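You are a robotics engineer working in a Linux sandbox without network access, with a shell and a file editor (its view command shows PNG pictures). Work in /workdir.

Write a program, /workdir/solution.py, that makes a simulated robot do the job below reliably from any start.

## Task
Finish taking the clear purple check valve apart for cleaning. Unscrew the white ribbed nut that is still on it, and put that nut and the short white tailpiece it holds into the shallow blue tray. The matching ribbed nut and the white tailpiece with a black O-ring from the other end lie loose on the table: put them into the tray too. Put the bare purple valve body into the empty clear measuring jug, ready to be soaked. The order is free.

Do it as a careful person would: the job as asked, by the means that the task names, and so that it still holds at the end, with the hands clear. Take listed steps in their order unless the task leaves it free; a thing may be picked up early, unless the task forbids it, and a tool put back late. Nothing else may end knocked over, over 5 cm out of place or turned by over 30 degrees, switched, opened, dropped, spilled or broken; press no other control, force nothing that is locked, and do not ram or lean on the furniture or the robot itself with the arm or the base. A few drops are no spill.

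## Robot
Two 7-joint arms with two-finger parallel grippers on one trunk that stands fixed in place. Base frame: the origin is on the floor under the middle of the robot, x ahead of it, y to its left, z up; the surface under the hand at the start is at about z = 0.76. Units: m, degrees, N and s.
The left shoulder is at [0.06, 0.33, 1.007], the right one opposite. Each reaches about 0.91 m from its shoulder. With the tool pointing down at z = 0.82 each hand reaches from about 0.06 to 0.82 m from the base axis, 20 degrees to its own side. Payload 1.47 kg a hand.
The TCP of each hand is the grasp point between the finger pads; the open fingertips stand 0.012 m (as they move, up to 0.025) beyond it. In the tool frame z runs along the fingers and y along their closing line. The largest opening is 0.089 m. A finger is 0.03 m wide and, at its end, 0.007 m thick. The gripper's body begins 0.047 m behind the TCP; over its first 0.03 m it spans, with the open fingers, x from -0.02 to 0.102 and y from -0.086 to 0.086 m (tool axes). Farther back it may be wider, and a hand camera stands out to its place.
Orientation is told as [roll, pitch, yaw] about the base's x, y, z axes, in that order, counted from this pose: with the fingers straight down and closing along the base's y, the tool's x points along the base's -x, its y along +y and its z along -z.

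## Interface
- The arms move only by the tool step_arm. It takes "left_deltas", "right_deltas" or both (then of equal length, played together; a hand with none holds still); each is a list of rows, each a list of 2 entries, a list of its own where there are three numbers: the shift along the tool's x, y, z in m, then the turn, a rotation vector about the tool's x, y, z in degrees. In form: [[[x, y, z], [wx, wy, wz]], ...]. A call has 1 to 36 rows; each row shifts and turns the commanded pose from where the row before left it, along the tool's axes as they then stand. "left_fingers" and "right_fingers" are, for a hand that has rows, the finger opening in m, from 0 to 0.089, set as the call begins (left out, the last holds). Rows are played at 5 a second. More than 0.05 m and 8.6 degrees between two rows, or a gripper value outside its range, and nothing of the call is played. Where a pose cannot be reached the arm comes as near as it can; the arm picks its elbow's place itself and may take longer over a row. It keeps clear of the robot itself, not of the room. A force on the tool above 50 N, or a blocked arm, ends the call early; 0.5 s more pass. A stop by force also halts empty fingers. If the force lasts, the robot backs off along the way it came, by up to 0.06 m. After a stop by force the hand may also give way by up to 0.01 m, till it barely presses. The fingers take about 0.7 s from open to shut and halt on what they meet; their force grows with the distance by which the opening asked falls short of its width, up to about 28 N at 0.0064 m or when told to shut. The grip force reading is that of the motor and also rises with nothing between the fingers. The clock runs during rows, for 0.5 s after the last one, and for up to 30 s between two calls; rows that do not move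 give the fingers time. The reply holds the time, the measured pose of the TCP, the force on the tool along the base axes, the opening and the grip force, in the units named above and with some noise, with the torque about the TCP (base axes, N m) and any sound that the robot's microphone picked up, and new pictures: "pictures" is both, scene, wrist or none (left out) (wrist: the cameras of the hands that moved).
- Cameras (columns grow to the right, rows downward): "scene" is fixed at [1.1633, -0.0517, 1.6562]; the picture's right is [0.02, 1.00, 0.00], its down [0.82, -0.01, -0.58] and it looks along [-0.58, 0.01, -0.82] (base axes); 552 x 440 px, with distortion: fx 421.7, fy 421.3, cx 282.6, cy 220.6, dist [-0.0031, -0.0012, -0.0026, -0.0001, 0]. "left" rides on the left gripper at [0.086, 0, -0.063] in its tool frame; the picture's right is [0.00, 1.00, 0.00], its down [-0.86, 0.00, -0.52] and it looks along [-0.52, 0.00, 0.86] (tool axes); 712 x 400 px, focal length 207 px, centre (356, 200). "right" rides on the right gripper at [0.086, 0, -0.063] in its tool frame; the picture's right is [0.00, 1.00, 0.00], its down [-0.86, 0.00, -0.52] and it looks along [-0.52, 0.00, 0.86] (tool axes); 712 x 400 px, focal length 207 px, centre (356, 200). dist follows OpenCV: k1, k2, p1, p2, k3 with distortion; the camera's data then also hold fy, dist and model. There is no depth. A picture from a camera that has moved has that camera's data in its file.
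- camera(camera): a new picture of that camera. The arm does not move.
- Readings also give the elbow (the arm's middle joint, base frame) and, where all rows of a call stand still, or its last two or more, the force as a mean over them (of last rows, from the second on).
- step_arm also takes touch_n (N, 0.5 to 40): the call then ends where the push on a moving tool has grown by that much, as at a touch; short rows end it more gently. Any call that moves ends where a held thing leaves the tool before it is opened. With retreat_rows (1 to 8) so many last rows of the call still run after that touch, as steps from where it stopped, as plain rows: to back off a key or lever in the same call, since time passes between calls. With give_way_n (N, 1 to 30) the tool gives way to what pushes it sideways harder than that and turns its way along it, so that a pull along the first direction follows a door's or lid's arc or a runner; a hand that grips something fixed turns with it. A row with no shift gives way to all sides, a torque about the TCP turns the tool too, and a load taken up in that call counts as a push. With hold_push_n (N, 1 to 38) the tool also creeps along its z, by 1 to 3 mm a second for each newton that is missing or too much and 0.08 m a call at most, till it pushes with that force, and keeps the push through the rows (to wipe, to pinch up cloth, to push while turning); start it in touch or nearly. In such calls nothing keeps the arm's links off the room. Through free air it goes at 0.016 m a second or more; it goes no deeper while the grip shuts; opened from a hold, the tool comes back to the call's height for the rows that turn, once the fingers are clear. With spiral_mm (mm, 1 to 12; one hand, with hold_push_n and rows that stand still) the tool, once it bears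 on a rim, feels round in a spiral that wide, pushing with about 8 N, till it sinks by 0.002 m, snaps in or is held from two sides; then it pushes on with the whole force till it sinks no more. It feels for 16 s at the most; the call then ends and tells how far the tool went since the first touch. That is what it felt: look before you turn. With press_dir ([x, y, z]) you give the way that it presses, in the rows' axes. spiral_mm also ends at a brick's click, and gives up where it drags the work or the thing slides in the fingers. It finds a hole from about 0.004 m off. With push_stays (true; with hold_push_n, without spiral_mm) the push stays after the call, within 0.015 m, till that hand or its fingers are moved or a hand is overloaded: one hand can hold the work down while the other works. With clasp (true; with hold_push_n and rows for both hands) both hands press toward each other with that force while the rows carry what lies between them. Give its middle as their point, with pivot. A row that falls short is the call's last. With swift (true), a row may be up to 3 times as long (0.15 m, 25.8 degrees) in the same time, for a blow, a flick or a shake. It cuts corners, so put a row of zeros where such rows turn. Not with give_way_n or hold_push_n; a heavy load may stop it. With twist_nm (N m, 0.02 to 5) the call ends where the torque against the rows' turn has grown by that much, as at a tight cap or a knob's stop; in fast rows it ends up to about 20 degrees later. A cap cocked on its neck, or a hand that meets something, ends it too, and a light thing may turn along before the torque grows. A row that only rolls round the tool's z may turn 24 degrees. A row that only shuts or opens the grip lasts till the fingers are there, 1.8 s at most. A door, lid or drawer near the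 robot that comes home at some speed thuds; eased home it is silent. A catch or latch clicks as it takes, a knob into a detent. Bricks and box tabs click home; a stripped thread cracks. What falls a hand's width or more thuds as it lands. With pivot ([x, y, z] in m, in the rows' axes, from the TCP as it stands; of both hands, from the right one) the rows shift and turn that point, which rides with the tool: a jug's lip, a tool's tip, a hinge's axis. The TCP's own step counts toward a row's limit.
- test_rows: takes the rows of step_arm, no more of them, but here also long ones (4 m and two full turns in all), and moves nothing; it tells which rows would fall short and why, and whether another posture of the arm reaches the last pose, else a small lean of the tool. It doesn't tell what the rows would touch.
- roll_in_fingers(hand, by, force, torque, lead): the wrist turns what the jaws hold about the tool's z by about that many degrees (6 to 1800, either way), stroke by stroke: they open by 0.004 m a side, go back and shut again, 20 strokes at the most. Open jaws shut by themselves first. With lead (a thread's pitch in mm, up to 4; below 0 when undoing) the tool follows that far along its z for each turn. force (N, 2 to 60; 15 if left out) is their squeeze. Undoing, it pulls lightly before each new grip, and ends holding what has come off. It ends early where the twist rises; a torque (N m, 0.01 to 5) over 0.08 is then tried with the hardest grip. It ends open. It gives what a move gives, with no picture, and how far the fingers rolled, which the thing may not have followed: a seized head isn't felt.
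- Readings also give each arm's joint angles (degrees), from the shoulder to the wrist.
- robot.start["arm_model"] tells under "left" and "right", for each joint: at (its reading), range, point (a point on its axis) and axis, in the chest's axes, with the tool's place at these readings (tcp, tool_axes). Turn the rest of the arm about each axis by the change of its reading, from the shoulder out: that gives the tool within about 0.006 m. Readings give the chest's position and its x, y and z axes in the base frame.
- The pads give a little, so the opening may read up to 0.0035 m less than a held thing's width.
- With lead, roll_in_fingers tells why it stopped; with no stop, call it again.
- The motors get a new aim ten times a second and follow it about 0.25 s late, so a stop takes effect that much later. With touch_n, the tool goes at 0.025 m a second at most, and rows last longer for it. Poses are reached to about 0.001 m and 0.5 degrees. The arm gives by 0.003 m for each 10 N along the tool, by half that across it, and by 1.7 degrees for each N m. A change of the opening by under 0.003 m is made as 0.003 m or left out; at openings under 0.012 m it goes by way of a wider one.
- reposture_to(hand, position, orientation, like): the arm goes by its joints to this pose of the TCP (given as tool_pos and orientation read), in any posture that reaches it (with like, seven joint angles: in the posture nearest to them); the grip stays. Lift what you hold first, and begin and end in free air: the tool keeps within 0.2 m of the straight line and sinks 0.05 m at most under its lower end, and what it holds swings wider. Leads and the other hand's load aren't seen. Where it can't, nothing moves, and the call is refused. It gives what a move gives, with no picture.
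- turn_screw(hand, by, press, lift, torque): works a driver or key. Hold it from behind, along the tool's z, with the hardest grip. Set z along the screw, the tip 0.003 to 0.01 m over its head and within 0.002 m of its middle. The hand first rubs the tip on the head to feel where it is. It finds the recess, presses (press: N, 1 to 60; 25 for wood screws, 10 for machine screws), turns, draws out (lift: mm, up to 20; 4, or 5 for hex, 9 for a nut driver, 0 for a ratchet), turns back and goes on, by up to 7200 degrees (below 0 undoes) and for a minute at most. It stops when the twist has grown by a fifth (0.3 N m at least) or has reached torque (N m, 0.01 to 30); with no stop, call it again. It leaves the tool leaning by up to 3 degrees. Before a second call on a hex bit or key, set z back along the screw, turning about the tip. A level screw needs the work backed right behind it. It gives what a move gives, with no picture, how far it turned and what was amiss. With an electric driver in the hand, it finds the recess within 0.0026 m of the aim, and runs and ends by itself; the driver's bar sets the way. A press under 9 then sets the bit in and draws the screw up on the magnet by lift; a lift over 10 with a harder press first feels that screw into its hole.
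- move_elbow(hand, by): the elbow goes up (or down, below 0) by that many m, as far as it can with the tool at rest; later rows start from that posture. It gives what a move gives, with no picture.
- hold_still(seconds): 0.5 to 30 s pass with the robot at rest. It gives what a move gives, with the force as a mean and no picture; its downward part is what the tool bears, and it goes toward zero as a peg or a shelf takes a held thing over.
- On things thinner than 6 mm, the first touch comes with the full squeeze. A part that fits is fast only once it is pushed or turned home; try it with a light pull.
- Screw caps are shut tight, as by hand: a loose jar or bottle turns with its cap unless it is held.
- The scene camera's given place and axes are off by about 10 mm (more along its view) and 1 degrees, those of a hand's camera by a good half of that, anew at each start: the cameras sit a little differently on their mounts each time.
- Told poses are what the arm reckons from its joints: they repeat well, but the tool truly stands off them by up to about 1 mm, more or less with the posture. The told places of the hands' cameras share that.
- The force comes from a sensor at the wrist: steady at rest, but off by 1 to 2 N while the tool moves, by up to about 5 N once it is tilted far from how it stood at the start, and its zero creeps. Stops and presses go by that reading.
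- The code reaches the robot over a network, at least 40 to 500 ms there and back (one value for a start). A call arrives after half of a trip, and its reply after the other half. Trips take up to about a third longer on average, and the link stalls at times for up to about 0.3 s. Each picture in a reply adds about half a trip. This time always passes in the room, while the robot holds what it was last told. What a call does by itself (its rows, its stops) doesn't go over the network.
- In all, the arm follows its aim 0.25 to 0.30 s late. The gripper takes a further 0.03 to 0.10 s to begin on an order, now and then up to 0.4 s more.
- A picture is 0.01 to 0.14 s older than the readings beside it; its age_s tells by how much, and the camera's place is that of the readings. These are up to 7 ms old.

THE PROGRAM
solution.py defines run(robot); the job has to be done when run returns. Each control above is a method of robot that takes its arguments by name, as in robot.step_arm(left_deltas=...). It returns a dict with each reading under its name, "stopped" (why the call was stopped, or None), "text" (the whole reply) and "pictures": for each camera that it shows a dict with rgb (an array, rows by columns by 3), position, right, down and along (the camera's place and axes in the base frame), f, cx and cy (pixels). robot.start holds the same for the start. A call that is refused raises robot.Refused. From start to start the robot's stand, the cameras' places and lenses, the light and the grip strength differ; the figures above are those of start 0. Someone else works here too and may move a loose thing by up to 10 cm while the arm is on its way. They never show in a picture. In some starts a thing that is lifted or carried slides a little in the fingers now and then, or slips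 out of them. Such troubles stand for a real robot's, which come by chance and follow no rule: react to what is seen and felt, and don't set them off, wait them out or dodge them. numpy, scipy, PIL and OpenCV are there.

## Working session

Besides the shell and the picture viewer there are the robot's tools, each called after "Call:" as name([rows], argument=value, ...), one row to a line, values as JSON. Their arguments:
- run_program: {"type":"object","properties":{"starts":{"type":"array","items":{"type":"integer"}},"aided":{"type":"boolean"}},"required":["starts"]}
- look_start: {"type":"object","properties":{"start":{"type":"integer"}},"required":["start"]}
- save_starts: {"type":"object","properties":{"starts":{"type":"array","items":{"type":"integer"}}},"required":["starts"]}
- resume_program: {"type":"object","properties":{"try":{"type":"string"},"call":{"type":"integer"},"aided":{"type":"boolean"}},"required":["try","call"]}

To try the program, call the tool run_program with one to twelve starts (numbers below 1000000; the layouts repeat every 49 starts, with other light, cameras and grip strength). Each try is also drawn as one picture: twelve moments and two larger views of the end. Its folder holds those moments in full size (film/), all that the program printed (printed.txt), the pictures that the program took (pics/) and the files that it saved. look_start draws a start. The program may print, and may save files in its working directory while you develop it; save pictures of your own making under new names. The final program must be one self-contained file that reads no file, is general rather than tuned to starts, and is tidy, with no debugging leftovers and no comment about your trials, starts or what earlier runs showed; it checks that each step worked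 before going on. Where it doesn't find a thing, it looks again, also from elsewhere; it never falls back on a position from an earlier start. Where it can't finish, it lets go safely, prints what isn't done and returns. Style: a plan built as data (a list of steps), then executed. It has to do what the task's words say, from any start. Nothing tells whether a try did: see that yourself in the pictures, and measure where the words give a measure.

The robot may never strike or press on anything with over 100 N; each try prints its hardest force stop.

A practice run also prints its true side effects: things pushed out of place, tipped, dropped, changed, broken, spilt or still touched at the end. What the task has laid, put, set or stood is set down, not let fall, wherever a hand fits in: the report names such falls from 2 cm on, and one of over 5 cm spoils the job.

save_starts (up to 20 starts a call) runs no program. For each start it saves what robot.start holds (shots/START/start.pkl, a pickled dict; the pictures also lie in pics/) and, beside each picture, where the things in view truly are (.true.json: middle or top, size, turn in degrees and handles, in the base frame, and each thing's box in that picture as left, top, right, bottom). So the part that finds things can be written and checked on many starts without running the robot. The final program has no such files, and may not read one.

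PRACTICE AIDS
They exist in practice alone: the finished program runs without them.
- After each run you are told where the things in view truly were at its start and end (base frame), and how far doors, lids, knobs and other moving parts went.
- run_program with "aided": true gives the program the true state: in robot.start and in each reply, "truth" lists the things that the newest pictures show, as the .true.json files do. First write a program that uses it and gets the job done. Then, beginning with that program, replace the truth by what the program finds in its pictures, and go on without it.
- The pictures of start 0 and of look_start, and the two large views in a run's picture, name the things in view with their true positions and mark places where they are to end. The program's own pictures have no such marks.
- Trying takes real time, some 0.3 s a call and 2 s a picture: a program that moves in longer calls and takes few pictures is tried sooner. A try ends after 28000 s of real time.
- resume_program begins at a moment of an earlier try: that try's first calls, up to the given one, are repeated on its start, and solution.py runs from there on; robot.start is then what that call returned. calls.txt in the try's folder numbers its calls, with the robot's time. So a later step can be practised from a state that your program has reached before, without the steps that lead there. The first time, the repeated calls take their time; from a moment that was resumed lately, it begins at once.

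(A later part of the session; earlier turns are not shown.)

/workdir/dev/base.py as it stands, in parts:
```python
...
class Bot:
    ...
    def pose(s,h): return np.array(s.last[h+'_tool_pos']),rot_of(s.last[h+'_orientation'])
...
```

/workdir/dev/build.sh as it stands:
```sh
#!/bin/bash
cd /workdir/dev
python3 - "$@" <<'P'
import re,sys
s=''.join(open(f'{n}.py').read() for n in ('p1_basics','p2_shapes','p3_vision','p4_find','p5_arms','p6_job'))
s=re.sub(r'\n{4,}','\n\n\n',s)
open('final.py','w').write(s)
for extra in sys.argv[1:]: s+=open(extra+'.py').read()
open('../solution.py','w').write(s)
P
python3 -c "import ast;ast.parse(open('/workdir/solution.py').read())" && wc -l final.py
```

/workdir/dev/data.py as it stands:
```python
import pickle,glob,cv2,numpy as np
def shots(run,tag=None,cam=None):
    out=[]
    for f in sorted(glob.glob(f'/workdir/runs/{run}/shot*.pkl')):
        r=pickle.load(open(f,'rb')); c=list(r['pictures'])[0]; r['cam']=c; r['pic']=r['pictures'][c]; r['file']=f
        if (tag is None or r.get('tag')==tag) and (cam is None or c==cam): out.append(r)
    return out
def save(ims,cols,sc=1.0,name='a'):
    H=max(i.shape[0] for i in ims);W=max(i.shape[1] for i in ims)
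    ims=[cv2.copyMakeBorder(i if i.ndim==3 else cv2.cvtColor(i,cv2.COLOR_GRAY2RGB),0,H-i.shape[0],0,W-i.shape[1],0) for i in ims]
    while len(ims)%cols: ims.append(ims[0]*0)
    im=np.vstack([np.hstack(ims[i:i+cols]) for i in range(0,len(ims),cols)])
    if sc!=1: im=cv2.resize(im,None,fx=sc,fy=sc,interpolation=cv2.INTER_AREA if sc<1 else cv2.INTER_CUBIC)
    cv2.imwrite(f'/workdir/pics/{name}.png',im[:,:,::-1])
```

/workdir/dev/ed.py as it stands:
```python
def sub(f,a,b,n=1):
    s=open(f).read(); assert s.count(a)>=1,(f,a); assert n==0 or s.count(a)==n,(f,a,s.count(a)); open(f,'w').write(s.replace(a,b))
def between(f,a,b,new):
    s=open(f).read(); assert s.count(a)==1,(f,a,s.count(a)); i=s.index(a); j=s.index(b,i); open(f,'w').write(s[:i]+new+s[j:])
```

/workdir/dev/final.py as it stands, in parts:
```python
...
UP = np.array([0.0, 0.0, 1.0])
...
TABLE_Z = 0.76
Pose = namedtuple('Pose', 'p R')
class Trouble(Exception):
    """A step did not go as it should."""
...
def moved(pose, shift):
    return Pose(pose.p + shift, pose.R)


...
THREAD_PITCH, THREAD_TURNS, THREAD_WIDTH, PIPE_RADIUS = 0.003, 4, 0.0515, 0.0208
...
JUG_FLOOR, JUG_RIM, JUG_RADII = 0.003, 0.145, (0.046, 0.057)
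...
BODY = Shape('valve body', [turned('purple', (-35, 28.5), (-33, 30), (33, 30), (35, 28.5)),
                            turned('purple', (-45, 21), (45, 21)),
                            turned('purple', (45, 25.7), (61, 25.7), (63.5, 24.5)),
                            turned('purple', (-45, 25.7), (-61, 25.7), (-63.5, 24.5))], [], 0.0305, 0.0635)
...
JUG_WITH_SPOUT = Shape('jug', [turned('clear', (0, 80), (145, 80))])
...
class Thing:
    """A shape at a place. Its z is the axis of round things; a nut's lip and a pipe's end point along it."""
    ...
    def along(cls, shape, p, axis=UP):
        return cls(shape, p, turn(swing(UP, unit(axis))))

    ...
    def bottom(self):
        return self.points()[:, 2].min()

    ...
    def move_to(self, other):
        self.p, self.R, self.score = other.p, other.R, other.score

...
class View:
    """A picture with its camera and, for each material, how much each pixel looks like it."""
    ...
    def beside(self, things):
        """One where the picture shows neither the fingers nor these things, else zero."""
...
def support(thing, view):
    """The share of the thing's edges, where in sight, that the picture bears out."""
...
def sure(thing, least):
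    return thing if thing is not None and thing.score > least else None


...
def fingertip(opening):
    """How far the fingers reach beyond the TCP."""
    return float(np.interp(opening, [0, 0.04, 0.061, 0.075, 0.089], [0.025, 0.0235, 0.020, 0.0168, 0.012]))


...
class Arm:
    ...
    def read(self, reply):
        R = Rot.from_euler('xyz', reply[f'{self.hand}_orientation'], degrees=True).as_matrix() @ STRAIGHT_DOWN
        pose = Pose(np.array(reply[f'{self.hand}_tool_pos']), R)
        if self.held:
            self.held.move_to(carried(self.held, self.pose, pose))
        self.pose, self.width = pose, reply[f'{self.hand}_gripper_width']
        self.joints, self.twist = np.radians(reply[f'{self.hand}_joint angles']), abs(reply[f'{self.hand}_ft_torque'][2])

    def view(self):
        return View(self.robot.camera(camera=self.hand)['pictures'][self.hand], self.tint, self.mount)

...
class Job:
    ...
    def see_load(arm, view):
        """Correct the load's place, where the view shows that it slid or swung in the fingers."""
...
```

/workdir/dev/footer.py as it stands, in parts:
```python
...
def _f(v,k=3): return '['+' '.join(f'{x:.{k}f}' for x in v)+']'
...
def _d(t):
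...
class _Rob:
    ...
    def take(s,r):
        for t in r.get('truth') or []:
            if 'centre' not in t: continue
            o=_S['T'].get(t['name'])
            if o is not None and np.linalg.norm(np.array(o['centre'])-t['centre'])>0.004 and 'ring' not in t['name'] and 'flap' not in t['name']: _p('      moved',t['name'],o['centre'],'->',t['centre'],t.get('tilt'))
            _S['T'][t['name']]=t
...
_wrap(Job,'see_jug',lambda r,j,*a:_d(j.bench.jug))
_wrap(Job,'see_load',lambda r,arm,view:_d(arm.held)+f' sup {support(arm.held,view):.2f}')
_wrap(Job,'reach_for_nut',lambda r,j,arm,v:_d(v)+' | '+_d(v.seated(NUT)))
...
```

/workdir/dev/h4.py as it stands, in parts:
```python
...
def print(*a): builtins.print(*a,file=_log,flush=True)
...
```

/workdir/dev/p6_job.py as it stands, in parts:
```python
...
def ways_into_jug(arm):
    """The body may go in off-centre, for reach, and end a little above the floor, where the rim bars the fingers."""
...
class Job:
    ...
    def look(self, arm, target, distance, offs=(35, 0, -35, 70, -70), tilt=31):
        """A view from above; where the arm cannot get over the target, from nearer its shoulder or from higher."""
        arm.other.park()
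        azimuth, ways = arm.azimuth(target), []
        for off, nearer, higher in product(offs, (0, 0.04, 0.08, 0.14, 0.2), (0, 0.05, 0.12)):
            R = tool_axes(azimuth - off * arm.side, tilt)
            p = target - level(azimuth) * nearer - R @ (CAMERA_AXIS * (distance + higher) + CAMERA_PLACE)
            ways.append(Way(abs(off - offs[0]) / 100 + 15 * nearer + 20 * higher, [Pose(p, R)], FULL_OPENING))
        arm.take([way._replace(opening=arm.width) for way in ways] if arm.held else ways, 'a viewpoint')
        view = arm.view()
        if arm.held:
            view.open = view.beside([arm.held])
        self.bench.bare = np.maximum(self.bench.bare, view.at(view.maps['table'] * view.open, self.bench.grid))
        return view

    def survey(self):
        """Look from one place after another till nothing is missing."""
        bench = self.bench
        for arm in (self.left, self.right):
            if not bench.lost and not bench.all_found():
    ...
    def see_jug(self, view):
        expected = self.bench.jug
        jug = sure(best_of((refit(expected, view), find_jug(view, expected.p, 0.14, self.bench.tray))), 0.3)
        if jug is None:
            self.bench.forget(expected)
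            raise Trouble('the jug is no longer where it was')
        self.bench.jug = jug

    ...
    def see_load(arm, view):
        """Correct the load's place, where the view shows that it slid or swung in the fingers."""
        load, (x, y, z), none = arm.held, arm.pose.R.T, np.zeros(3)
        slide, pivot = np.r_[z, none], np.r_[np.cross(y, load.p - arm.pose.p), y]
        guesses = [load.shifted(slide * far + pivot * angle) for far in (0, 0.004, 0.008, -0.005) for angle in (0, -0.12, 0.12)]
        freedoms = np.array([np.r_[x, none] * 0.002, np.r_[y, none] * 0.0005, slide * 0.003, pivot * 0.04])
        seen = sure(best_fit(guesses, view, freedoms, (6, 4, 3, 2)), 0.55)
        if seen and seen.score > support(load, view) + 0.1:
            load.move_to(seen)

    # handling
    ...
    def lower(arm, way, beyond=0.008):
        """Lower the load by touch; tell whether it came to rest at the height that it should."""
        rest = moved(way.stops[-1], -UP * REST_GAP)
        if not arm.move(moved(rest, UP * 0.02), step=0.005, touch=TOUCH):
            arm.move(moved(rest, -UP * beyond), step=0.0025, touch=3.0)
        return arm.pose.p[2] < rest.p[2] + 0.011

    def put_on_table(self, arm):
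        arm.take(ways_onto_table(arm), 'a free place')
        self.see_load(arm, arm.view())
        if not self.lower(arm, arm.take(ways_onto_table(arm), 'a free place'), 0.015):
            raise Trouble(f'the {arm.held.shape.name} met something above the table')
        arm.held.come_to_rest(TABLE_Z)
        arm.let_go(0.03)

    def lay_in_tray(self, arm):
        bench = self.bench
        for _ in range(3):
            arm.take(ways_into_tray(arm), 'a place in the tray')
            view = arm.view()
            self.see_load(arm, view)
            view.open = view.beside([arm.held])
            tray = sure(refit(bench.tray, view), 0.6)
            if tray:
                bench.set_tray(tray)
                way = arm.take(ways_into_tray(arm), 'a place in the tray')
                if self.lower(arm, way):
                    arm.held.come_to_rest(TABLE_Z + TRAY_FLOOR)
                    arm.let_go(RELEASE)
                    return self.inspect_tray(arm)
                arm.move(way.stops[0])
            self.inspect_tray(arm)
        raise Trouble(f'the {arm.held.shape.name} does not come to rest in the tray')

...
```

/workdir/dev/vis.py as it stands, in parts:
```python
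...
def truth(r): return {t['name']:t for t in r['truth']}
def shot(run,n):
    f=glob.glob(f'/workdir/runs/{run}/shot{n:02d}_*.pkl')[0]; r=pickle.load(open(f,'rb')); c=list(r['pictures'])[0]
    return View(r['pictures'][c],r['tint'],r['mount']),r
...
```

```bash
cd /workdir/dev; cat ../runs/043_start109/pics/182_left.json; echo; awk '/bare body/{f=1} f' ../runs/046_start109/log.txt | cut -c1-170 | head -40; python3 - <<'E'
import cv2,numpy as np
ims=[cv2.imread(f'/workdir/runs/043_start109/pics/{n}_left.png') for n in (177,182,194,210)]
cv2.imwrite('/workdir/pics/a.png',np.vstack([np.hstack(ims[:2]),np.hstack(ims[2:])]))
E
```

```text
{"position": [0.7608, 0.0992, 1.0474], "right": [-0.6857, -0.7279, -0.0002], "down": [-0.6652, 0.6268, -0.4056], "along": [0.2954, -0.278, -0.9141], "f": 206.9, "cx": 356.0, "cy": 200.0, "age_s": 0.072}
STEP the bare body is in the jug t=255.4 cpu=10
   #139 t258.9 r n11 [0.3013 -0.4021 1.0999] h60 t0 F [-0.4 0.4 0.4] T [-0.06 -0.03 -0.01] w 0.0883 [-143 54 151 130 -23 100 -45]  
   take its parking place cost 0.00 room 328.0
   #140 reposture right [-3 -44 -8 131 -6 93 -69] None
   #141 t269.2 l n16 [0.8086 0.0788 1.0116] h-19 t31 F [-0.2 -0.3 0.3] T [0.03 0.00 0.04] w 0.0887 [11 46 13 55 -12 48 5]  
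   take a viewpoint cost 1.55 room 104.8
   #142 pic 29 left
      refit jug [0.919 0.041 0.760] tilt 0 s=0.14 ERR [18.9 -9.2 0.0] (0) by [-4.1 -0.2 0.0]
   see_jug jug [0.900 0.051 0.760] tilt 0 s=0.61 ERR [-0.0 1.4 0.0] (0)
   #143 t272.8 l n9 [0.4672 0.1505 0.9321] h-58 t55 F [-0.2 -0.2 0.7] T [0.09 0.04 0.05] w 0.0797 [-94 45 111 159 36 -4 -87]  
   take the valve body cost 0.00 room 112.1
   #144 pic 30 left
      refit valve body [0.500 0.100 0.824] tilt 0 s=0.76 ERR [-0.4 -0.1 0.5] (0) by [-0.4 0.1 0.0]
   #145 t276.5 l n14 [0.4974 0.1028 0.8897] h-58 t55 F [-0.1 -0.4 0.9] T [0.11 0.06 0.06] w 0.0797 [-67 50 92 152 33 -18 -88]  
   #146 t278.3 l n1 [0.4976 0.1025 0.8898] h-58 t55 F [0.0 -0.4 0.6] T [0.08 0.05 0.06] w 0.0515 [-67 50 92 152 33 -18 -88]  
   #147 t280.0 l n5 [0.4981 0.1026 0.9400] h-58 t55 F [-0.1 -0.4 -1.1] T [0.08 0.03 0.06] w 0.0515 [-77 41 104 151 36 -8 -82]  
   #148 t282.1 l n7 [0.7643 0.0969 0.9403] h-44 t55 F [-0.1 -0.9 -0.6] T [0.13 0.08 0.10] w 0.0515 [-18 42 45 97 34 4 -71]  
   take the jug cost -0.01 room 30.1
      moved clear check valve [0.5, 0.1, 0.823] -> [0.767, 0.095, 0.874] 0
   #149 pic 31 left
      refit jug [0.900 0.051 0.760] tilt 0 s=0.51 ERR [0.1 1.1 0.0] (0) by [0.2 -0.3 0.0]
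   see_jug jug [0.900 0.051 0.760] tilt 0 s=0.51 ERR [-0.1 1.0 0.0] (0)
   #150 t283.9 l n3 [0.7640 0.0983 1.0498] h-44 t55 F [-0.2 -0.7 -1.3] T [0.08 0.02 0.11] w 0.0515 [-14 30 37 92 31 17 -58]  
   #151 t285.5 l n4 [0.8971 0.0506 1.0535] h-18 t55 F [-0.3 -0.2 -0.2] T [0.05 0.11 0.05] w 0.0515 [20 67 -7 26 9 32 -2]  
   #152 t286.4 l n1 [0.8968 0.0540 1.0492] h-18 t54 F [-0.4 -0.4 -1.2] T [0.04 0.02 0.09] w 0.0515 [20 70 -8 22 9 35 -2]  
   take the inside of the jug cost 2.10 room 3.3
   #153 t292.2 l n26 [0.8977 0.0506 0.9208] h-18 t55 F [-0.3 -0.4 -0.9] T [0.03 0.05 0.08] w 0.0515 [22 69 -7 44 13 13 -6]  
   #154 t294.9 l n10 [0.8968 0.0518 0.8966] h-19 t55 F [-0.1 -0.7 -0.9] T [0.07 0.06 0.09] w 0.0515 [21 71 -6 44 13 10 -8]  
   #155 t296.2 l n1 [0.8969 0.0519 0.8970] h-19 t55 F [-0.2 -0.5 0.5] T [0.04 0.05 0.08] w 0.058 [21 71 -6 44 13 10 -8]  
   #156 t297.6 l n3 [0.8973 0.0518 0.9520] h-19 t55 F [0.0 -0.5 0.6] T [0.05 0.06 0.07] w 0.058 [22 66 -7 44 12 15 -7]  
   #157 t299.8 l n3 [0.8233 0.0769 1.0111] h-19 t31 F [-0.3 -0.2 0.4] T [0.02 0.01 0.04] w 0.0887 [22 52 -9 45 10 52 -4]  
   take a viewpoint cost 0.95 room 91.8
      moved clear check valve [0.767, 0.095, 0.874] -> [0.9, 0.052, 0.827] 0
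   #158 pic 32 left
      refit jug [0.901 0.052 0.760] tilt 0 s=0.61 ERR [1.7 1.0 0.0] (0) by [0.8 1.2 0.0]
   see_jug jug [0.900 0.053 0.760] tilt 0 s=0.62 ERR [1.0 1.6 0.0] (0)
   see_all 
        tray [0.590 -0.101 0.760] tilt 0 s=0.76 ERR [0.3 -1.3 0.0] (0)
        jug [0.900 0.053 0.760] tilt 0 s=0.62 ERR [0.6 1.7 0.0] (0)
        valve body [0.900 0.053 0.827] tilt 0 s=0.00 ERR [-0.4 0.9 -0.5] (0)
```

View /workdir/pics/a.png

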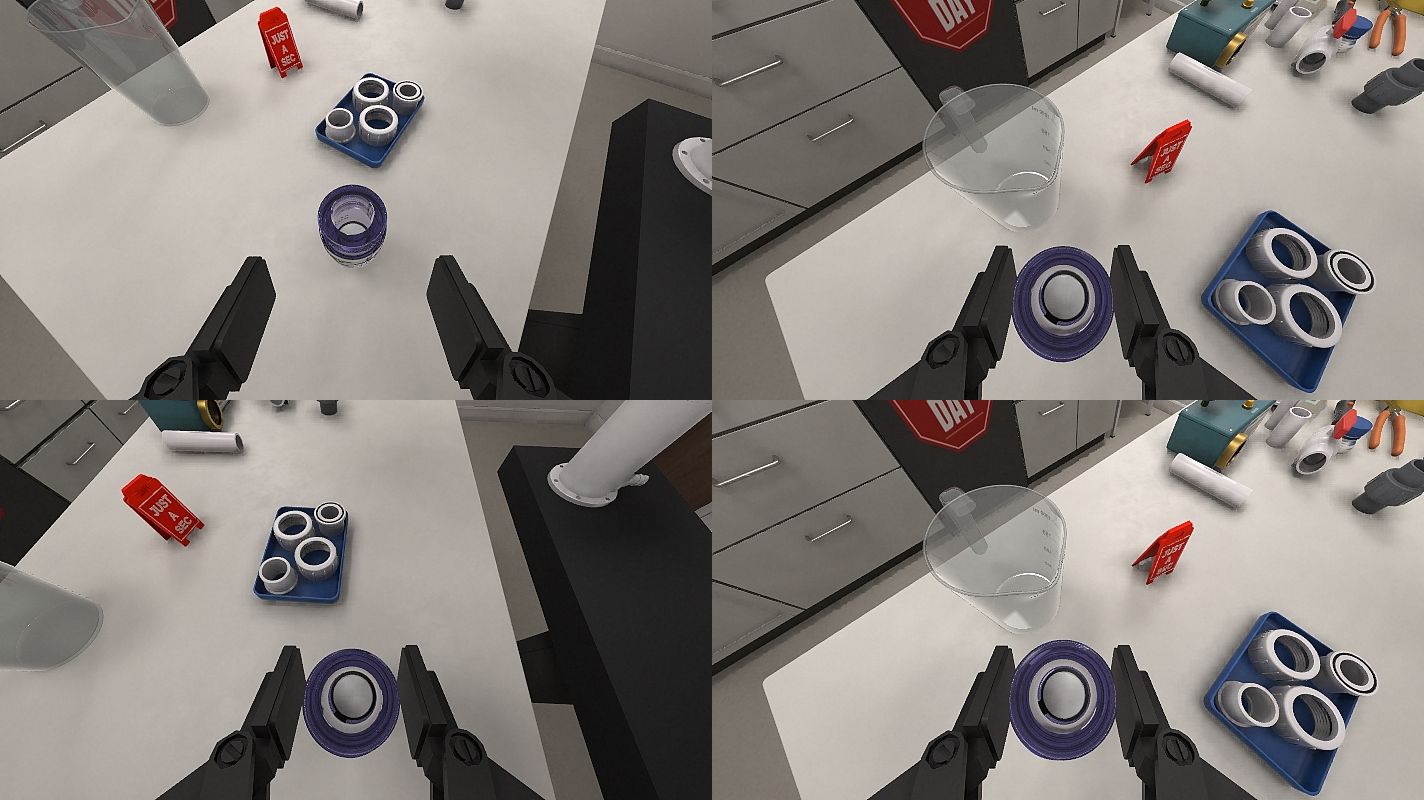

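```bash
cd /workdir/dev; cat > t30.py <<'E'
exec(open('vis.py').read())
import json,re,os
class A: pass
def nominal(pose):
    pt=pose.p+pose.R[:,2]*(fingertip(THREAD_WIDTH)-0.017)
    return Thing.along(BODY,pt-UP*(BODY.half_length+0.002))
def test(v,pose,true=None,tag='',dz=0):
    a=A(); a.pose=pose; a.held=nominal(pose); a.held.p=a.held.p+UP*dz; p0=a.held.p.copy(); s0=support(a.held,v)
    Job.see_load(a,v)
    print(tag,'sup %.2f -> %.2f'%(s0,a.held.score),'by',np.round((a.held.p-p0)*1000,1),'tilt %.1f'%a.held.tilt,'err',None if true is None else np.round((a.held.p-true)*1000,1))
v0,r0=shot('046_start109',31); P0=Pose(*r0['pose'])
for n in (182,194,210):
    j=json.load(open(f'../runs/043_start109/pics/{n}_left.json')); j['rgb']=cv2.imread(f'../runs/043_start109/pics/{n}_left.png')[...,::-1].copy()
    v=View(j,r0['tint'],r0['mount']); M=v.told_R@v0.told_R.T
    test(v,Pose(v.told_p+M@(P0.p-v0.told_p),M@P0.R),tag=str(n))
for d in sorted(glob.glob('../runs/03[3478]_*')+glob.glob('../runs/04[26]_*')):
    L=open(d+'/log.txt').read()
    for m in list(re.finditer(r'take the jug cost[^#]*#\d+ pic (\d+)',L))[:1]:
        v,r=shot(os.path.basename(d),int(m.group(1))); T=truth(r).get('clear check valve')
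        if T:
            for dz in DZ: test(v,Pose(*r['pose']),np.array(T['centre']),os.path.basename(d),dz)
E
sed -i '1a DZ=eval(__import__("sys").argv[1])' t30.py; python3 t30.py "(0,)"
```

```text
182 sup 0.33 -> 0.94 by [ 1.  -0.9 -4.6] tilt 3.1 err None
194 sup 0.00 -> 0.96 by [  0.1  -0.9 -10.8] tilt 2.7 err None
210 sup 0.93 -> 0.00 by [0. 0. 0.] tilt 0.0 err None
033_start37 sup 0.51 -> 0.94 by [-7.5  8.1  5.6] tilt 9.8 err [-5.2  6.9  4.8]
033_start38 sup 0.52 -> 0.92 by [-1.6  2.7  3.9] tilt 4.5 err [-0.5  3.   2.5]
033_start39 sup 0.46 -> 0.89 by [-2.9  1.5  4. ] tilt 3.4 err [-2.3  1.4  3.6]
033_start40 sup 0.63 -> 0.94 by [-2.5  1.9  3.8] tilt 3.9 err [-3.1  3.   3.4]
033_start41 sup 0.27 -> 0.88 by [-3.8  3.4  3.5] tilt 4.3 err [-2.   1.8  3.8]
033_start42 sup 0.66 -> 0.92 by [-2.1  2.1  3.3] tilt 2.9 err [-2.6  1.8  2.7]
034_start43 sup 0.72 -> 0.90 by [-2.3  1.7  4.6] tilt 3.6 err [-3.3  1.7  4.3]
034_start44 sup 0.53 -> 0.90 by [-2.3  2.5  3.9] tilt 2.9 err [-2.2  1.5  3. ]
034_start45 sup 0.26 -> 0.91 by [-2.7  3.7  4.1] tilt 2.4 err [-0.4  1.7  3.3]
034_start46 sup 0.85 -> 0.00 by [0. 0. 0.] tilt 0.0 err [-0.   0.3 -0.4]
034_start47 sup 0.78 -> 0.94 by [-2.1  2.4  5.4] tilt 4.1 err [-1.8  2.   4.6]
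034_start48 sup 0.63 -> 0.88 by [-2.1  2.2  2.6] tilt 3.3 err [-2.1  3.   3.2]
034_start49 sup 0.81 -> 0.92 by [ 1.8 -2.3  3.3] tilt 3.4 err [ 0.6 -1.6  3.4]
034_start50 sup 0.32 -> 0.84 by [-2.3 -0.8  4.7] tilt 1.0 err [-0.9 -0.5  4.3]
034_start51 sup 0.54 -> 0.92 by [-2.8 -0.8  5.7] tilt 1.1 err [-1.9 -2.7  5.4]
034_start52 sup 0.85 -> 0.00 by [0. 0. 0.] tilt 0.0 err [ 1.1  0.2 -0.2]
034_start53 sup 0.90 -> 0.00 by [0. 0. 0.] tilt 0.0 err [-0.8  0.9 -0.2]
034_start54 sup 0.85 -> 0.00 by [0. 0. 0.] tilt 0.0 err [-0.6 -0.5  2.5]
037_start55 sup 0.35 -> 0.94 by [ 0.8 -1.7 -8.7] tilt 3.1 err [-0.  -1.1  3.8]
037_start56 sup 0.74 -> 0.94 by [-0.1  1.4 -0.3] tilt 2.2 err [-0.9  1.4  4. ]
037_start58 sup 0.54 -> 0.90 by [-2.1  2.8  3.1] tilt 3.4 err [-2.9  2.6  3.4]
037_start59 sup 0.80 -> 0.00 by [0. 0. 0.] tilt 0.0 err [-0.4  0.5 -0.1]
037_start61 sup 0.90 -> 0.00 by [0. 0. 0.] tilt 0.0 err [ 0.2 -0.7  1. ]
037_start62 sup 0.79 -> 0.92 by [-2.1  1.4  0.7] tilt 2.1 err [-2.7  2.7  2.1]
038_start63 sup 0.77 -> 0.90 by [-0.9  1.2  3.1] tilt 1.8 err [-0.8  2.3  3.4]
038_start64 sup 0.87 -> 0.00 by [0. 0. 0.] tilt 0.0 err [-0.2  0.9 -1.8]
038_start65 sup 0.75 -> 0.92 by [ 1.5 -2.4  2.5] tilt 2.4 err [ 0.5 -1.6  3.6]
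038_start66 sup 0.93 -> 0.00 by [0. 0. 0.] tilt 0.0 err [ 1.2  0.3 -0.1]
038_start67 sup 0.73 -> 0.89 by [-1.7  2.4  3.6] tilt 3.4 err [-1.8  1.4  3.9]
038_start68 sup 0.81 -> 0.92 by [-1.4  2.   1.8] tilt 2.4 err [-1.4  1.9  2.6]
038_start69 sup 0.77 -> 0.93 by [ 0.4 -0.7  4. ] tilt 3.5 err [-0.  -1.   3.5]
038_start70 sup 0.56 -> 0.94 by [-4.7  3.   4.4] tilt 4.3 err [-3.1  2.   3.8]
042_start69 sup 0.63 -> 0.93 by [ 1.2 -1.8  6. ] tilt 3.3 err [ 0.8 -1.3  3.4]
042_start71 sup 0.69 -> 0.94 by [0.3 0.8 4.4] tilt 0.4 err [ 0.2 -0.8  3.1]
042_start72 sup 0.71 -> 0.91 by [-2.   1.2  3.3] tilt 2.8 err [-1.3  0.4  3. ]
042_start73 sup 0.59 -> 0.88 by [-1.7  2.7  4.3] tilt 3.3 err [-1.6  2.   4. ]
042_start74 sup 0.71 -> 0.93 by [-1.2  0.9  3.6] tilt 1.8 err [-1.7  0.8  3.3]
042_start75 sup 0.50 -> 0.93 by [-2.5  2.4  3.1] tilt 2.8 err [-1.3  1.2  2.6]
042_start76 sup 0.56 -> 0.91 by [-3.9  0.1  5.1] tilt 4.7 err [-4.5 -0.8  4.8]
042_start77 sup 0.86 -> 0.00 by [0. 0. 0.] tilt 0.0 err [-1.2 -0.3  0.6]
046_start109 sup 0.75 -> 0.92 by [ 2.8 -2.4  4.6] tilt 4.5 err [ 2.8 -3.1  2.8]
```

```bash
cd /workdir/runs; awk '/bare body/{f=1} f' 037_start55/log.txt | cut -c1-150 | sed -n 8,26p; grep -h see_load 037_start55/log.txt | cut -c1-140; echo; python3 - <<'E'
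import glob,re,numpy as np
for d in sorted(glob.glob('0[234]*_start*')):
    try: L=open(d+'/log.txt').read()
    except: continue
    out=[]
    for m in re.finditer(r'#\d+ t\S+ \w n\d+ \[(\S+) (\S+) (\S+)\] h\S+ t(\d+)[^\n]*\n   take (a place in the tray|a free place|the jug)[^\n]*\n((?:      moved[^\n]*\n)+)',L):
        p=np.array(list(map(float,m.group(1,2,3))))
        best=None
        for mm in re.finditer(r'moved (.*?) \[.*?\] -> (\[.*?\])',m.group(6)):
            q=np.array(eval(mm.group(2)))
            if best is None or np.linalg.norm(q-p)<best[0]: best=(np.linalg.norm(q-p),mm.group(1),(p[2]-q[2])*1000)
        out.append(f'{best[1][:9]}/t{m.group(4)}:{best[2]:.0f}')
    if int(d[:3])>=33: print(d,' '.join(out))
E
```

```text
      refit jug [0.894 0.054 0.760] tilt 0 s=0.23 ERR [-5.9 3.7 0.0] (0) by [2.6 -10.6 0.0]
   see_jug jug [0.901 0.048 0.760] tilt 0 s=0.56 ERR [0.7 -1.5 0.0] (0)
   #137 t261.9 l n10 [0.4684 0.1454 0.9310] h-58 t55 F [-0.9 0.2 0.4] T [0.04 -0.05 0.08] w 0.0794 [-16 -17 29 152 97 42 -122]  
   take the valve body cost 0.00 room 112.1
   #138 pic 30 left
      refit valve body [0.500 0.099 0.824] tilt 0 s=0.73 ERR [-0.4 -1.3 0.5] (0) by [-0.9 2.6 0.0]
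   #139 t266.3 l n14 [0.4969 0.1028 0.8907] h-58 t55 F [-0.6 0.1 0.2] T [0.02 -0.04 0.05] w 0.0802 [-14 -1 34 143 108 32 -135]  
   #140 t268.1 l n1 [0.4963 0.1029 0.8910] h-58 t55 F [-0.3 -0.2 0.3] T [0.03 -0.03 0.07] w 0.0517 [-14 -1 34 143 108 32 -135]  
   #141 t269.9 l n5 [0.4962 0.1029 0.9410] h-58 t55 F [-1.1 0.0 -1.6] T [0.01 -0.10 0.12] w 0.0513 [-13 -10 33 144 99 34 -121]  
   #142 t272.0 l n7 [0.7644 0.0951 0.9406] h-44 t55 F [-1.2 0.0 -1.0] T [0.05 -0.04 0.09] w 0.0513 [-0 36 23 92 67 13 -92]  
   take the jug cost -0.01 room 30.1
      moved clear check valve [0.5, 0.1, 0.823] -> [0.768, 0.092, 0.86] 2
   #143 pic 31 left
      refit jug [0.901 0.047 0.760] tilt 0 s=0.47 ERR [1.5 -3.2 0.0] (0) by [0.8 -1.6 0.0]
   see_jug jug [0.901 0.047 0.760] tilt 0 s=0.47 ERR [1.5 -3.2 0.0] (0)
   #144 t274.5 l n3 [0.7642 0.0950 1.0520] h-44 t55 F [-0.8 0.0 -1.4] T [0.03 -0.03 0.06] w 0.0513 [5 26 13 90 52 23 -70]  
   #145 t276.8 l n4 [0.8948 0.0497 1.0519] h-18 t55 F [-0.9 0.1 -1.5] T [0.02 -0.05 0.02] w 0.0513 [24 67 -20 28 24 32 -7]  
   #146 t277.8 l n1 [0.8949 0.0487 1.0518] h-18 t55 F [-0.9 0.1 -1.4] T [0.01 -0.03 0.00] w 0.0513 [24 66 -20 30 24 31 -8]  
   take the inside of the jug cost 2.30 room 3.4
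   see_load tailpiece [0.557 -0.160 0.827] tilt 0 s=0.82 ERR [-1.1 -1.7 0.3] (0) sup 0.82
   see_load nut [0.613 -0.135 0.825] tilt 0 s=0.81 ERR [-1.6 -2.1 0.1] (0) sup 0.81
   see_load valve [0.500 0.101 0.862] tilt 1 s=0.65 ERR [-0.1 -0.5 0.1] (1) sup 0.65
   see_load nut [0.567 -0.081 0.826] tilt 0 s=0.75 ERR [-44.5 50.8 48.0] (0) sup 0.75
   see_load tailpiece [0.618 -0.049 0.828] tilt 1 s=0.81 ERR [-0.3 -1.3 1.9] (180) sup 0.81

033_start37 inlet tai/t0:25 inlet uni/t0:12 clear che/t90:1 outlet un/t0:8 outlet ta/t0:25 clear che/t45:68
033_start38 inlet tai/t0:25 inlet uni/t0:11 clear che/t90:-0 outlet un/t0:10 outlet ta/t0:26 clear che/t35:68
033_start39 inlet tai/t0:25 inlet uni/t1:15 clear che/t90:3 outlet un/t0:7 outlet ta/t0:26 clear che/t40:69
033_start40 inlet tai/t0:24 inlet uni/t0:12 clear che/t90:1 outlet un/t0:8 outlet ta/t0:26 clear che/t35:69
033_start41 inlet tai/t0:26 inlet uni/t0:11 clear che/t90:3 outlet un/t0:8 outlet ta/t0:25 clear che/t40:69
033_start42 inlet tai/t0:25 inlet uni/t0:12 clear che/t90:1 outlet un/t0:8 outlet ta/t0:26 clear che/t35:69
034_start43 inlet tai/t0:25 inlet tai/t0:25 inlet uni/t0:18 clear che/t90:9 outlet un/t0:17 outlet ta/t0:26 clear che/t40:69
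034_start44 inlet tai/t0:24 inlet uni/t0:12 inlet uni/t0:13 inlet uni/t0:12 clear che/t90:0 outlet un/t0:9 outlet ta/t0:26 clear che/t40:68
034_start45 inlet tai/t0:30 inlet uni/t0:12 clear che/t90:0 outlet un/t0:9 outlet ta/t0:25 clear che/t40:68
034_start46 inlet tai/t0:25 inlet uni/t0:12 clear che/t90:5 outlet un/t0:15 outlet ta/t0:26 clear che/t40:69
034_start47 inlet tai/t0:25 inlet uni/t1:11 clear che/t90:0 outlet un/t0:9 outlet ta/t0:26 outlet ta/t1:25 clear che/t40:68
034_start48 inlet tai/t0:25 inlet uni/t0:11 clear che/t90:1 outlet ta/t0:25 clear che/t40:70
034_start49 inlet tai/t0:30 inlet uni/t0:12 clear che/t90:-0 outlet un/t0:7 outlet ta/t0:27 clear che/t65:68
034_start50 inlet tai/t1:25 inlet uni/t0:12 clear che/t90:4 outlet un/t0:15 outlet ta/t0:25 clear che/t55:68
034_start51 inlet tai/t0:27 inlet uni/t0:12 clear che/t90:2 outlet un/t0:10 outlet ta/t0:25 clear che/t45:68
034_start52 inlet tai/t0:26 inlet uni/t1:13 clear che/t90:0 outlet un/t1:11 outlet ta/t0:26 outlet ta/t2:26 outlet ta/t0:25 clear che/t35:69
034_start53 inlet tai/t0:25 inlet uni/t1:12 clear che/t90:1 outlet un/t0:9 outlet ta/t0:25 clear che/t40:69
034_start54 inlet tai/t0:25 inlet uni/t0:22 clear che/t90:2 outlet un/t0:10 outlet un/t0:11 outlet ta/t0:26 clear che/t60:70
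035_start55 inlet tai/t0:25 inlet uni/t0:12
035_start56 inlet tai/t0:25 inlet uni/t0:11 clear che/t90:1 outlet un/t0:9 outlet ta/t0:27 clear che/t45:68
035_start57 inlet tai/t0:25 inlet uni/t0:11 clear che/t90:0 outlet un/t0:7 outlet ta/t0:26 clear che/t35:68
035_start58 inlet tai/t0:26 inlet tai/t0:26 inlet tai/t0:26 inlet tai/t0:25 inlet tai/t0:26 inlet tai/t0:26 inlet tai/t1:24 inlet tai/t1:25 inlet tai/t0:25 inlet tai/t1:25 inlet tai/t1:25 inlet tai/t1:24 inlet uni/t0:11 clear che/t90:1 inlet tai/t0:25 inlet tai/t0:25
035_start59 inlet tai/t0:23 inlet uni/t0:12
035_start60 inlet tai/t0:25 inlet uni/t0:13 clear che/t90:0 outlet un/t1:9 outlet ta/t1:26 clear che/t55:68
037_start55 inlet tai/t0:25 inlet uni/t0:11 clear che/t90:1 outlet ta/t0:27 clear che/t55:81
037_start56 inlet tai/t0:26 inlet uni/t0:11 clear che/t90:3 outlet un/t0:8 outlet ta/t0:25 clear che/t45:73
037_start58 inlet tai/t0:26 inlet uni/t0:13 clear che/t90:1 outlet un/t0:6 outlet ta/t0:25 clear che/t40:69
037_start59 inlet tai/t0:25 inlet uni/t1:13 clear che/t90:0 outlet un/t0:9 outlet ta/t0:26 clear che/t65:67
037_start61 inlet tai/t0:23 inlet uni/t0:13 clear che/t90:-1 outlet un/t0:18 outlet ta/t0:26 clear che/t45:70
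037_start62 inlet tai/t0:25 inlet uni/t0:15 clear che/t90:4 outlet un/t0:15 outlet ta/t0:24 clear che/t35:71
038_start63 inlet tai/t0:26 inlet uni/t0:10 clear che/t90:0 outlet un/t0:8 outlet ta/t0:24 clear che/t40:69
038_start64 inlet tai/t0:25 inlet uni/t0:12 clear che/t90:0 outlet un/t0:9 outlet ta/t0:25 clear che/t65:66
038_start65 inlet tai/t0:26 inlet uni/t1:13 clear che/t90:0 outlet un/t0:8 outlet ta/t0:26 clear che/t55:69
038_start66 inlet tai/t0:25 inlet uni/t1:11 clear che/t90:3 outlet un/t1:8 outlet ta/t0:26 clear che/t45:69
038_start67 inlet tai/t0:25 inlet uni/t0:11 clear che/t90:1 outlet un/t0:9 outlet ta/t0:25 clear che/t35:70
038_start68 inlet tai/t0:25 inlet uni/t0:11 clear che/t90:1 outlet un/t0:11 outlet ta/t0:25 clear che/t40:70
038_start69 inlet tai/t0:25 inlet uni/t0:11 clear che/t90:2 outlet un/t1:8 outlet ta/t0:26 clear che/t65:67
038_start70 inlet tai/t0:26 inlet uni/t0:13 clear che/t90:-0 outlet un/t0:7 outlet ta/t0:26 clear che/t55:68
042_start69 inlet tai/t1:26 inlet uni/t0:11 clear che/t90:1 outlet un/t15:12 outlet un/t30:13 outlet un/t30:17 inlet uni/t31:18 outlet ta/t1:27 clear che/t65:65
042_start71 inlet tai/t0:23 inlet uni/t0:11 clear che/t90:3 outlet un/t0:10 outlet ta/t0:26 clear che/t45:68
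042_start72 inlet tai/t0:25 inlet uni/t0:12 clear che/t90:0 outlet un/t0:13 outlet ta/t0:25 clear che/t35:69 clear che/t90:-1 clear che/t35:70
042_start73 inlet tai/t1:25 inlet uni/t0:11 clear che/t90:1 outlet un/t0:8 clear che/t40:69 outlet ta/t15:30
042_start74 inlet tai/t0:24 inlet uni/t0:11 clear che/t90:1 outlet un/t16:15 outlet ta/t0:26 clear che/t45:68
042_start75 inlet tai/t0:24 inlet uni/t0:11 clear che/t90:2 outlet un/t0:8 outlet ta/t30:30 clear che/t35:69
042_start76 inlet tai/t0:24 inlet uni/t0:12 clear che/t90:3 outlet un/t0:11 outlet ta/t0:27 clear che/t40:69
042_start77 inlet tai/t0:26 inlet uni/t0:11 clear che/t90:1 outlet un/t0:8 outlet ta/t0:24 clear che/t90:-3 clear che/t45:69
046_start109 inlet tai/t0:25 inlet uni/t0:11 clear che/t90:1 outlet un/t0:13 outlet ta/t0:26 clear che/t55:66
```

```bash
cd /workdir/dev; python3 - <<'E'
from ed import *
sub('p6_job.py','''        """Correct the load's place, where the view shows that it slid or swung in the fingers."""
''','''        """The load as the view shows it, which tells whether it slid or swung in the fingers."""
''')
sub('p6_job.py','''        if seen and seen.score > support(load, view) + 0.1:
            load.move_to(seen)
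''','''        return sure(seen, support(load, view) + 0.1) or load
''')
sub('p6_job.py',"        self.see_load(arm, arm.view())\n","        arm.held.move_to(self.see_load(arm, arm.view()))\n")
sub('p6_job.py',"            self.see_load(arm, view)\n","            arm.held.move_to(self.see_load(arm, view))\n")
sub('p6_job.py','''        view = arm.view()
        view.open = view.beside([body])
        self.see_jug(view)
        way = arm.take(ways_into_jug(arm), 'the inside of the jug', [JUG_WITH_SPOUT])
        if not self.lower(arm, way, 0.003):
''','''        view = arm.view()
        slid = max(body.p[2] - self.see_load(arm, view).p[2], 0.0)
        body.p = body.p - UP * slid
        if slid > 0.008:
            raise Trouble('the valve body has slid too far in the fingers')
        view.open = view.beside([body])
        self.see_jug(view)
        way = arm.take(ways_into_jug(arm), 'the inside of the jug', [JUG_WITH_SPOUT])
        if not self.lower(arm, way, 0.003) and body.bottom() > TABLE_Z + JUG_FLOOR + 0.018:
''')
sub('t30.py',"    Job.see_load(a,v)\n","    a.held=Job.see_load(a,v)\n")
sub('footer.py',"_d(arm.held)+f' sup {support(arm.held,view):.2f}'","_d(r)+' by '+_f((r.p-arm.held.p)*1000,1)")
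E
./build.sh footer; python3 t30.py "(0.006,0.012,0.018)" | awk '/start/{n++; k=(n-1)%3; match($0,/by \[[^]]*\]/); s=substr($0,RSTART+4,RLENGTH-5); split(s,a," "); o[k]=o[k]" "a[3]} END{for(k=0;k<3;k++)print o[k]}'
```

```text
1553 final.py
 -0.4 -2.1 -2. -2.3 -2.5 -2.9 -1.4 -2. -1.8 -1.5 0. -3.4 -2.8 -1.3 -0.3 -3. -1.8 -5.1 -14.4 -6.4 -2.2 -3.6 -3.1 -5.3 -2.9 -1.8 -3.5 -2. -2.2 -4.2 -2. -1.6 0. -1.6 -2.7 -1.8 -2.4 -2.9 -0.7 -3.5 -1.3
 -6.4 -8.1 -8. -8.4 -8.5 -8.6 -7.6 -8.1 -7.9 -7.8 -6.6 -9.3 -8.7 -7.3 -6.3 -9. -8.2 -11.1 -20.4 -12.4 -8.2 -9.6 -9.1 -11.3 -8.7 -7.9 -9.5 -8. -8.1 -10.3 -8. -7.6 -6. -7.6 -8.7 -7.8 -8.4 -8.9 -6.6 -9.5 -7.3
 -12.4 -14.1 -13.9 -14.2 -14.4 -14.9 -13.4 -13.9 -13.9 -13.4 -12.6 -15.4 -14.7 -13.3 -11.8 -15. -14.2 -17.2 -26.4 -18. -14.2 -15.5 -15.1 -17.3 -14.7 -13.8 -14.8 -14. -14.2 -16.2 -14. -13.5 -12. -13.6 -14.6 -13.8 -14.4 -15. -12.7 -15.5 -12.4
```

```bash
cd /workdir/dev; ./build.sh; cmp final.py ../solution.py && echo same; md5sum ../solution.py
```

```text
1553 final.py
same
f96f60551353e48f500d425e57ae0074  ../solution.py
```

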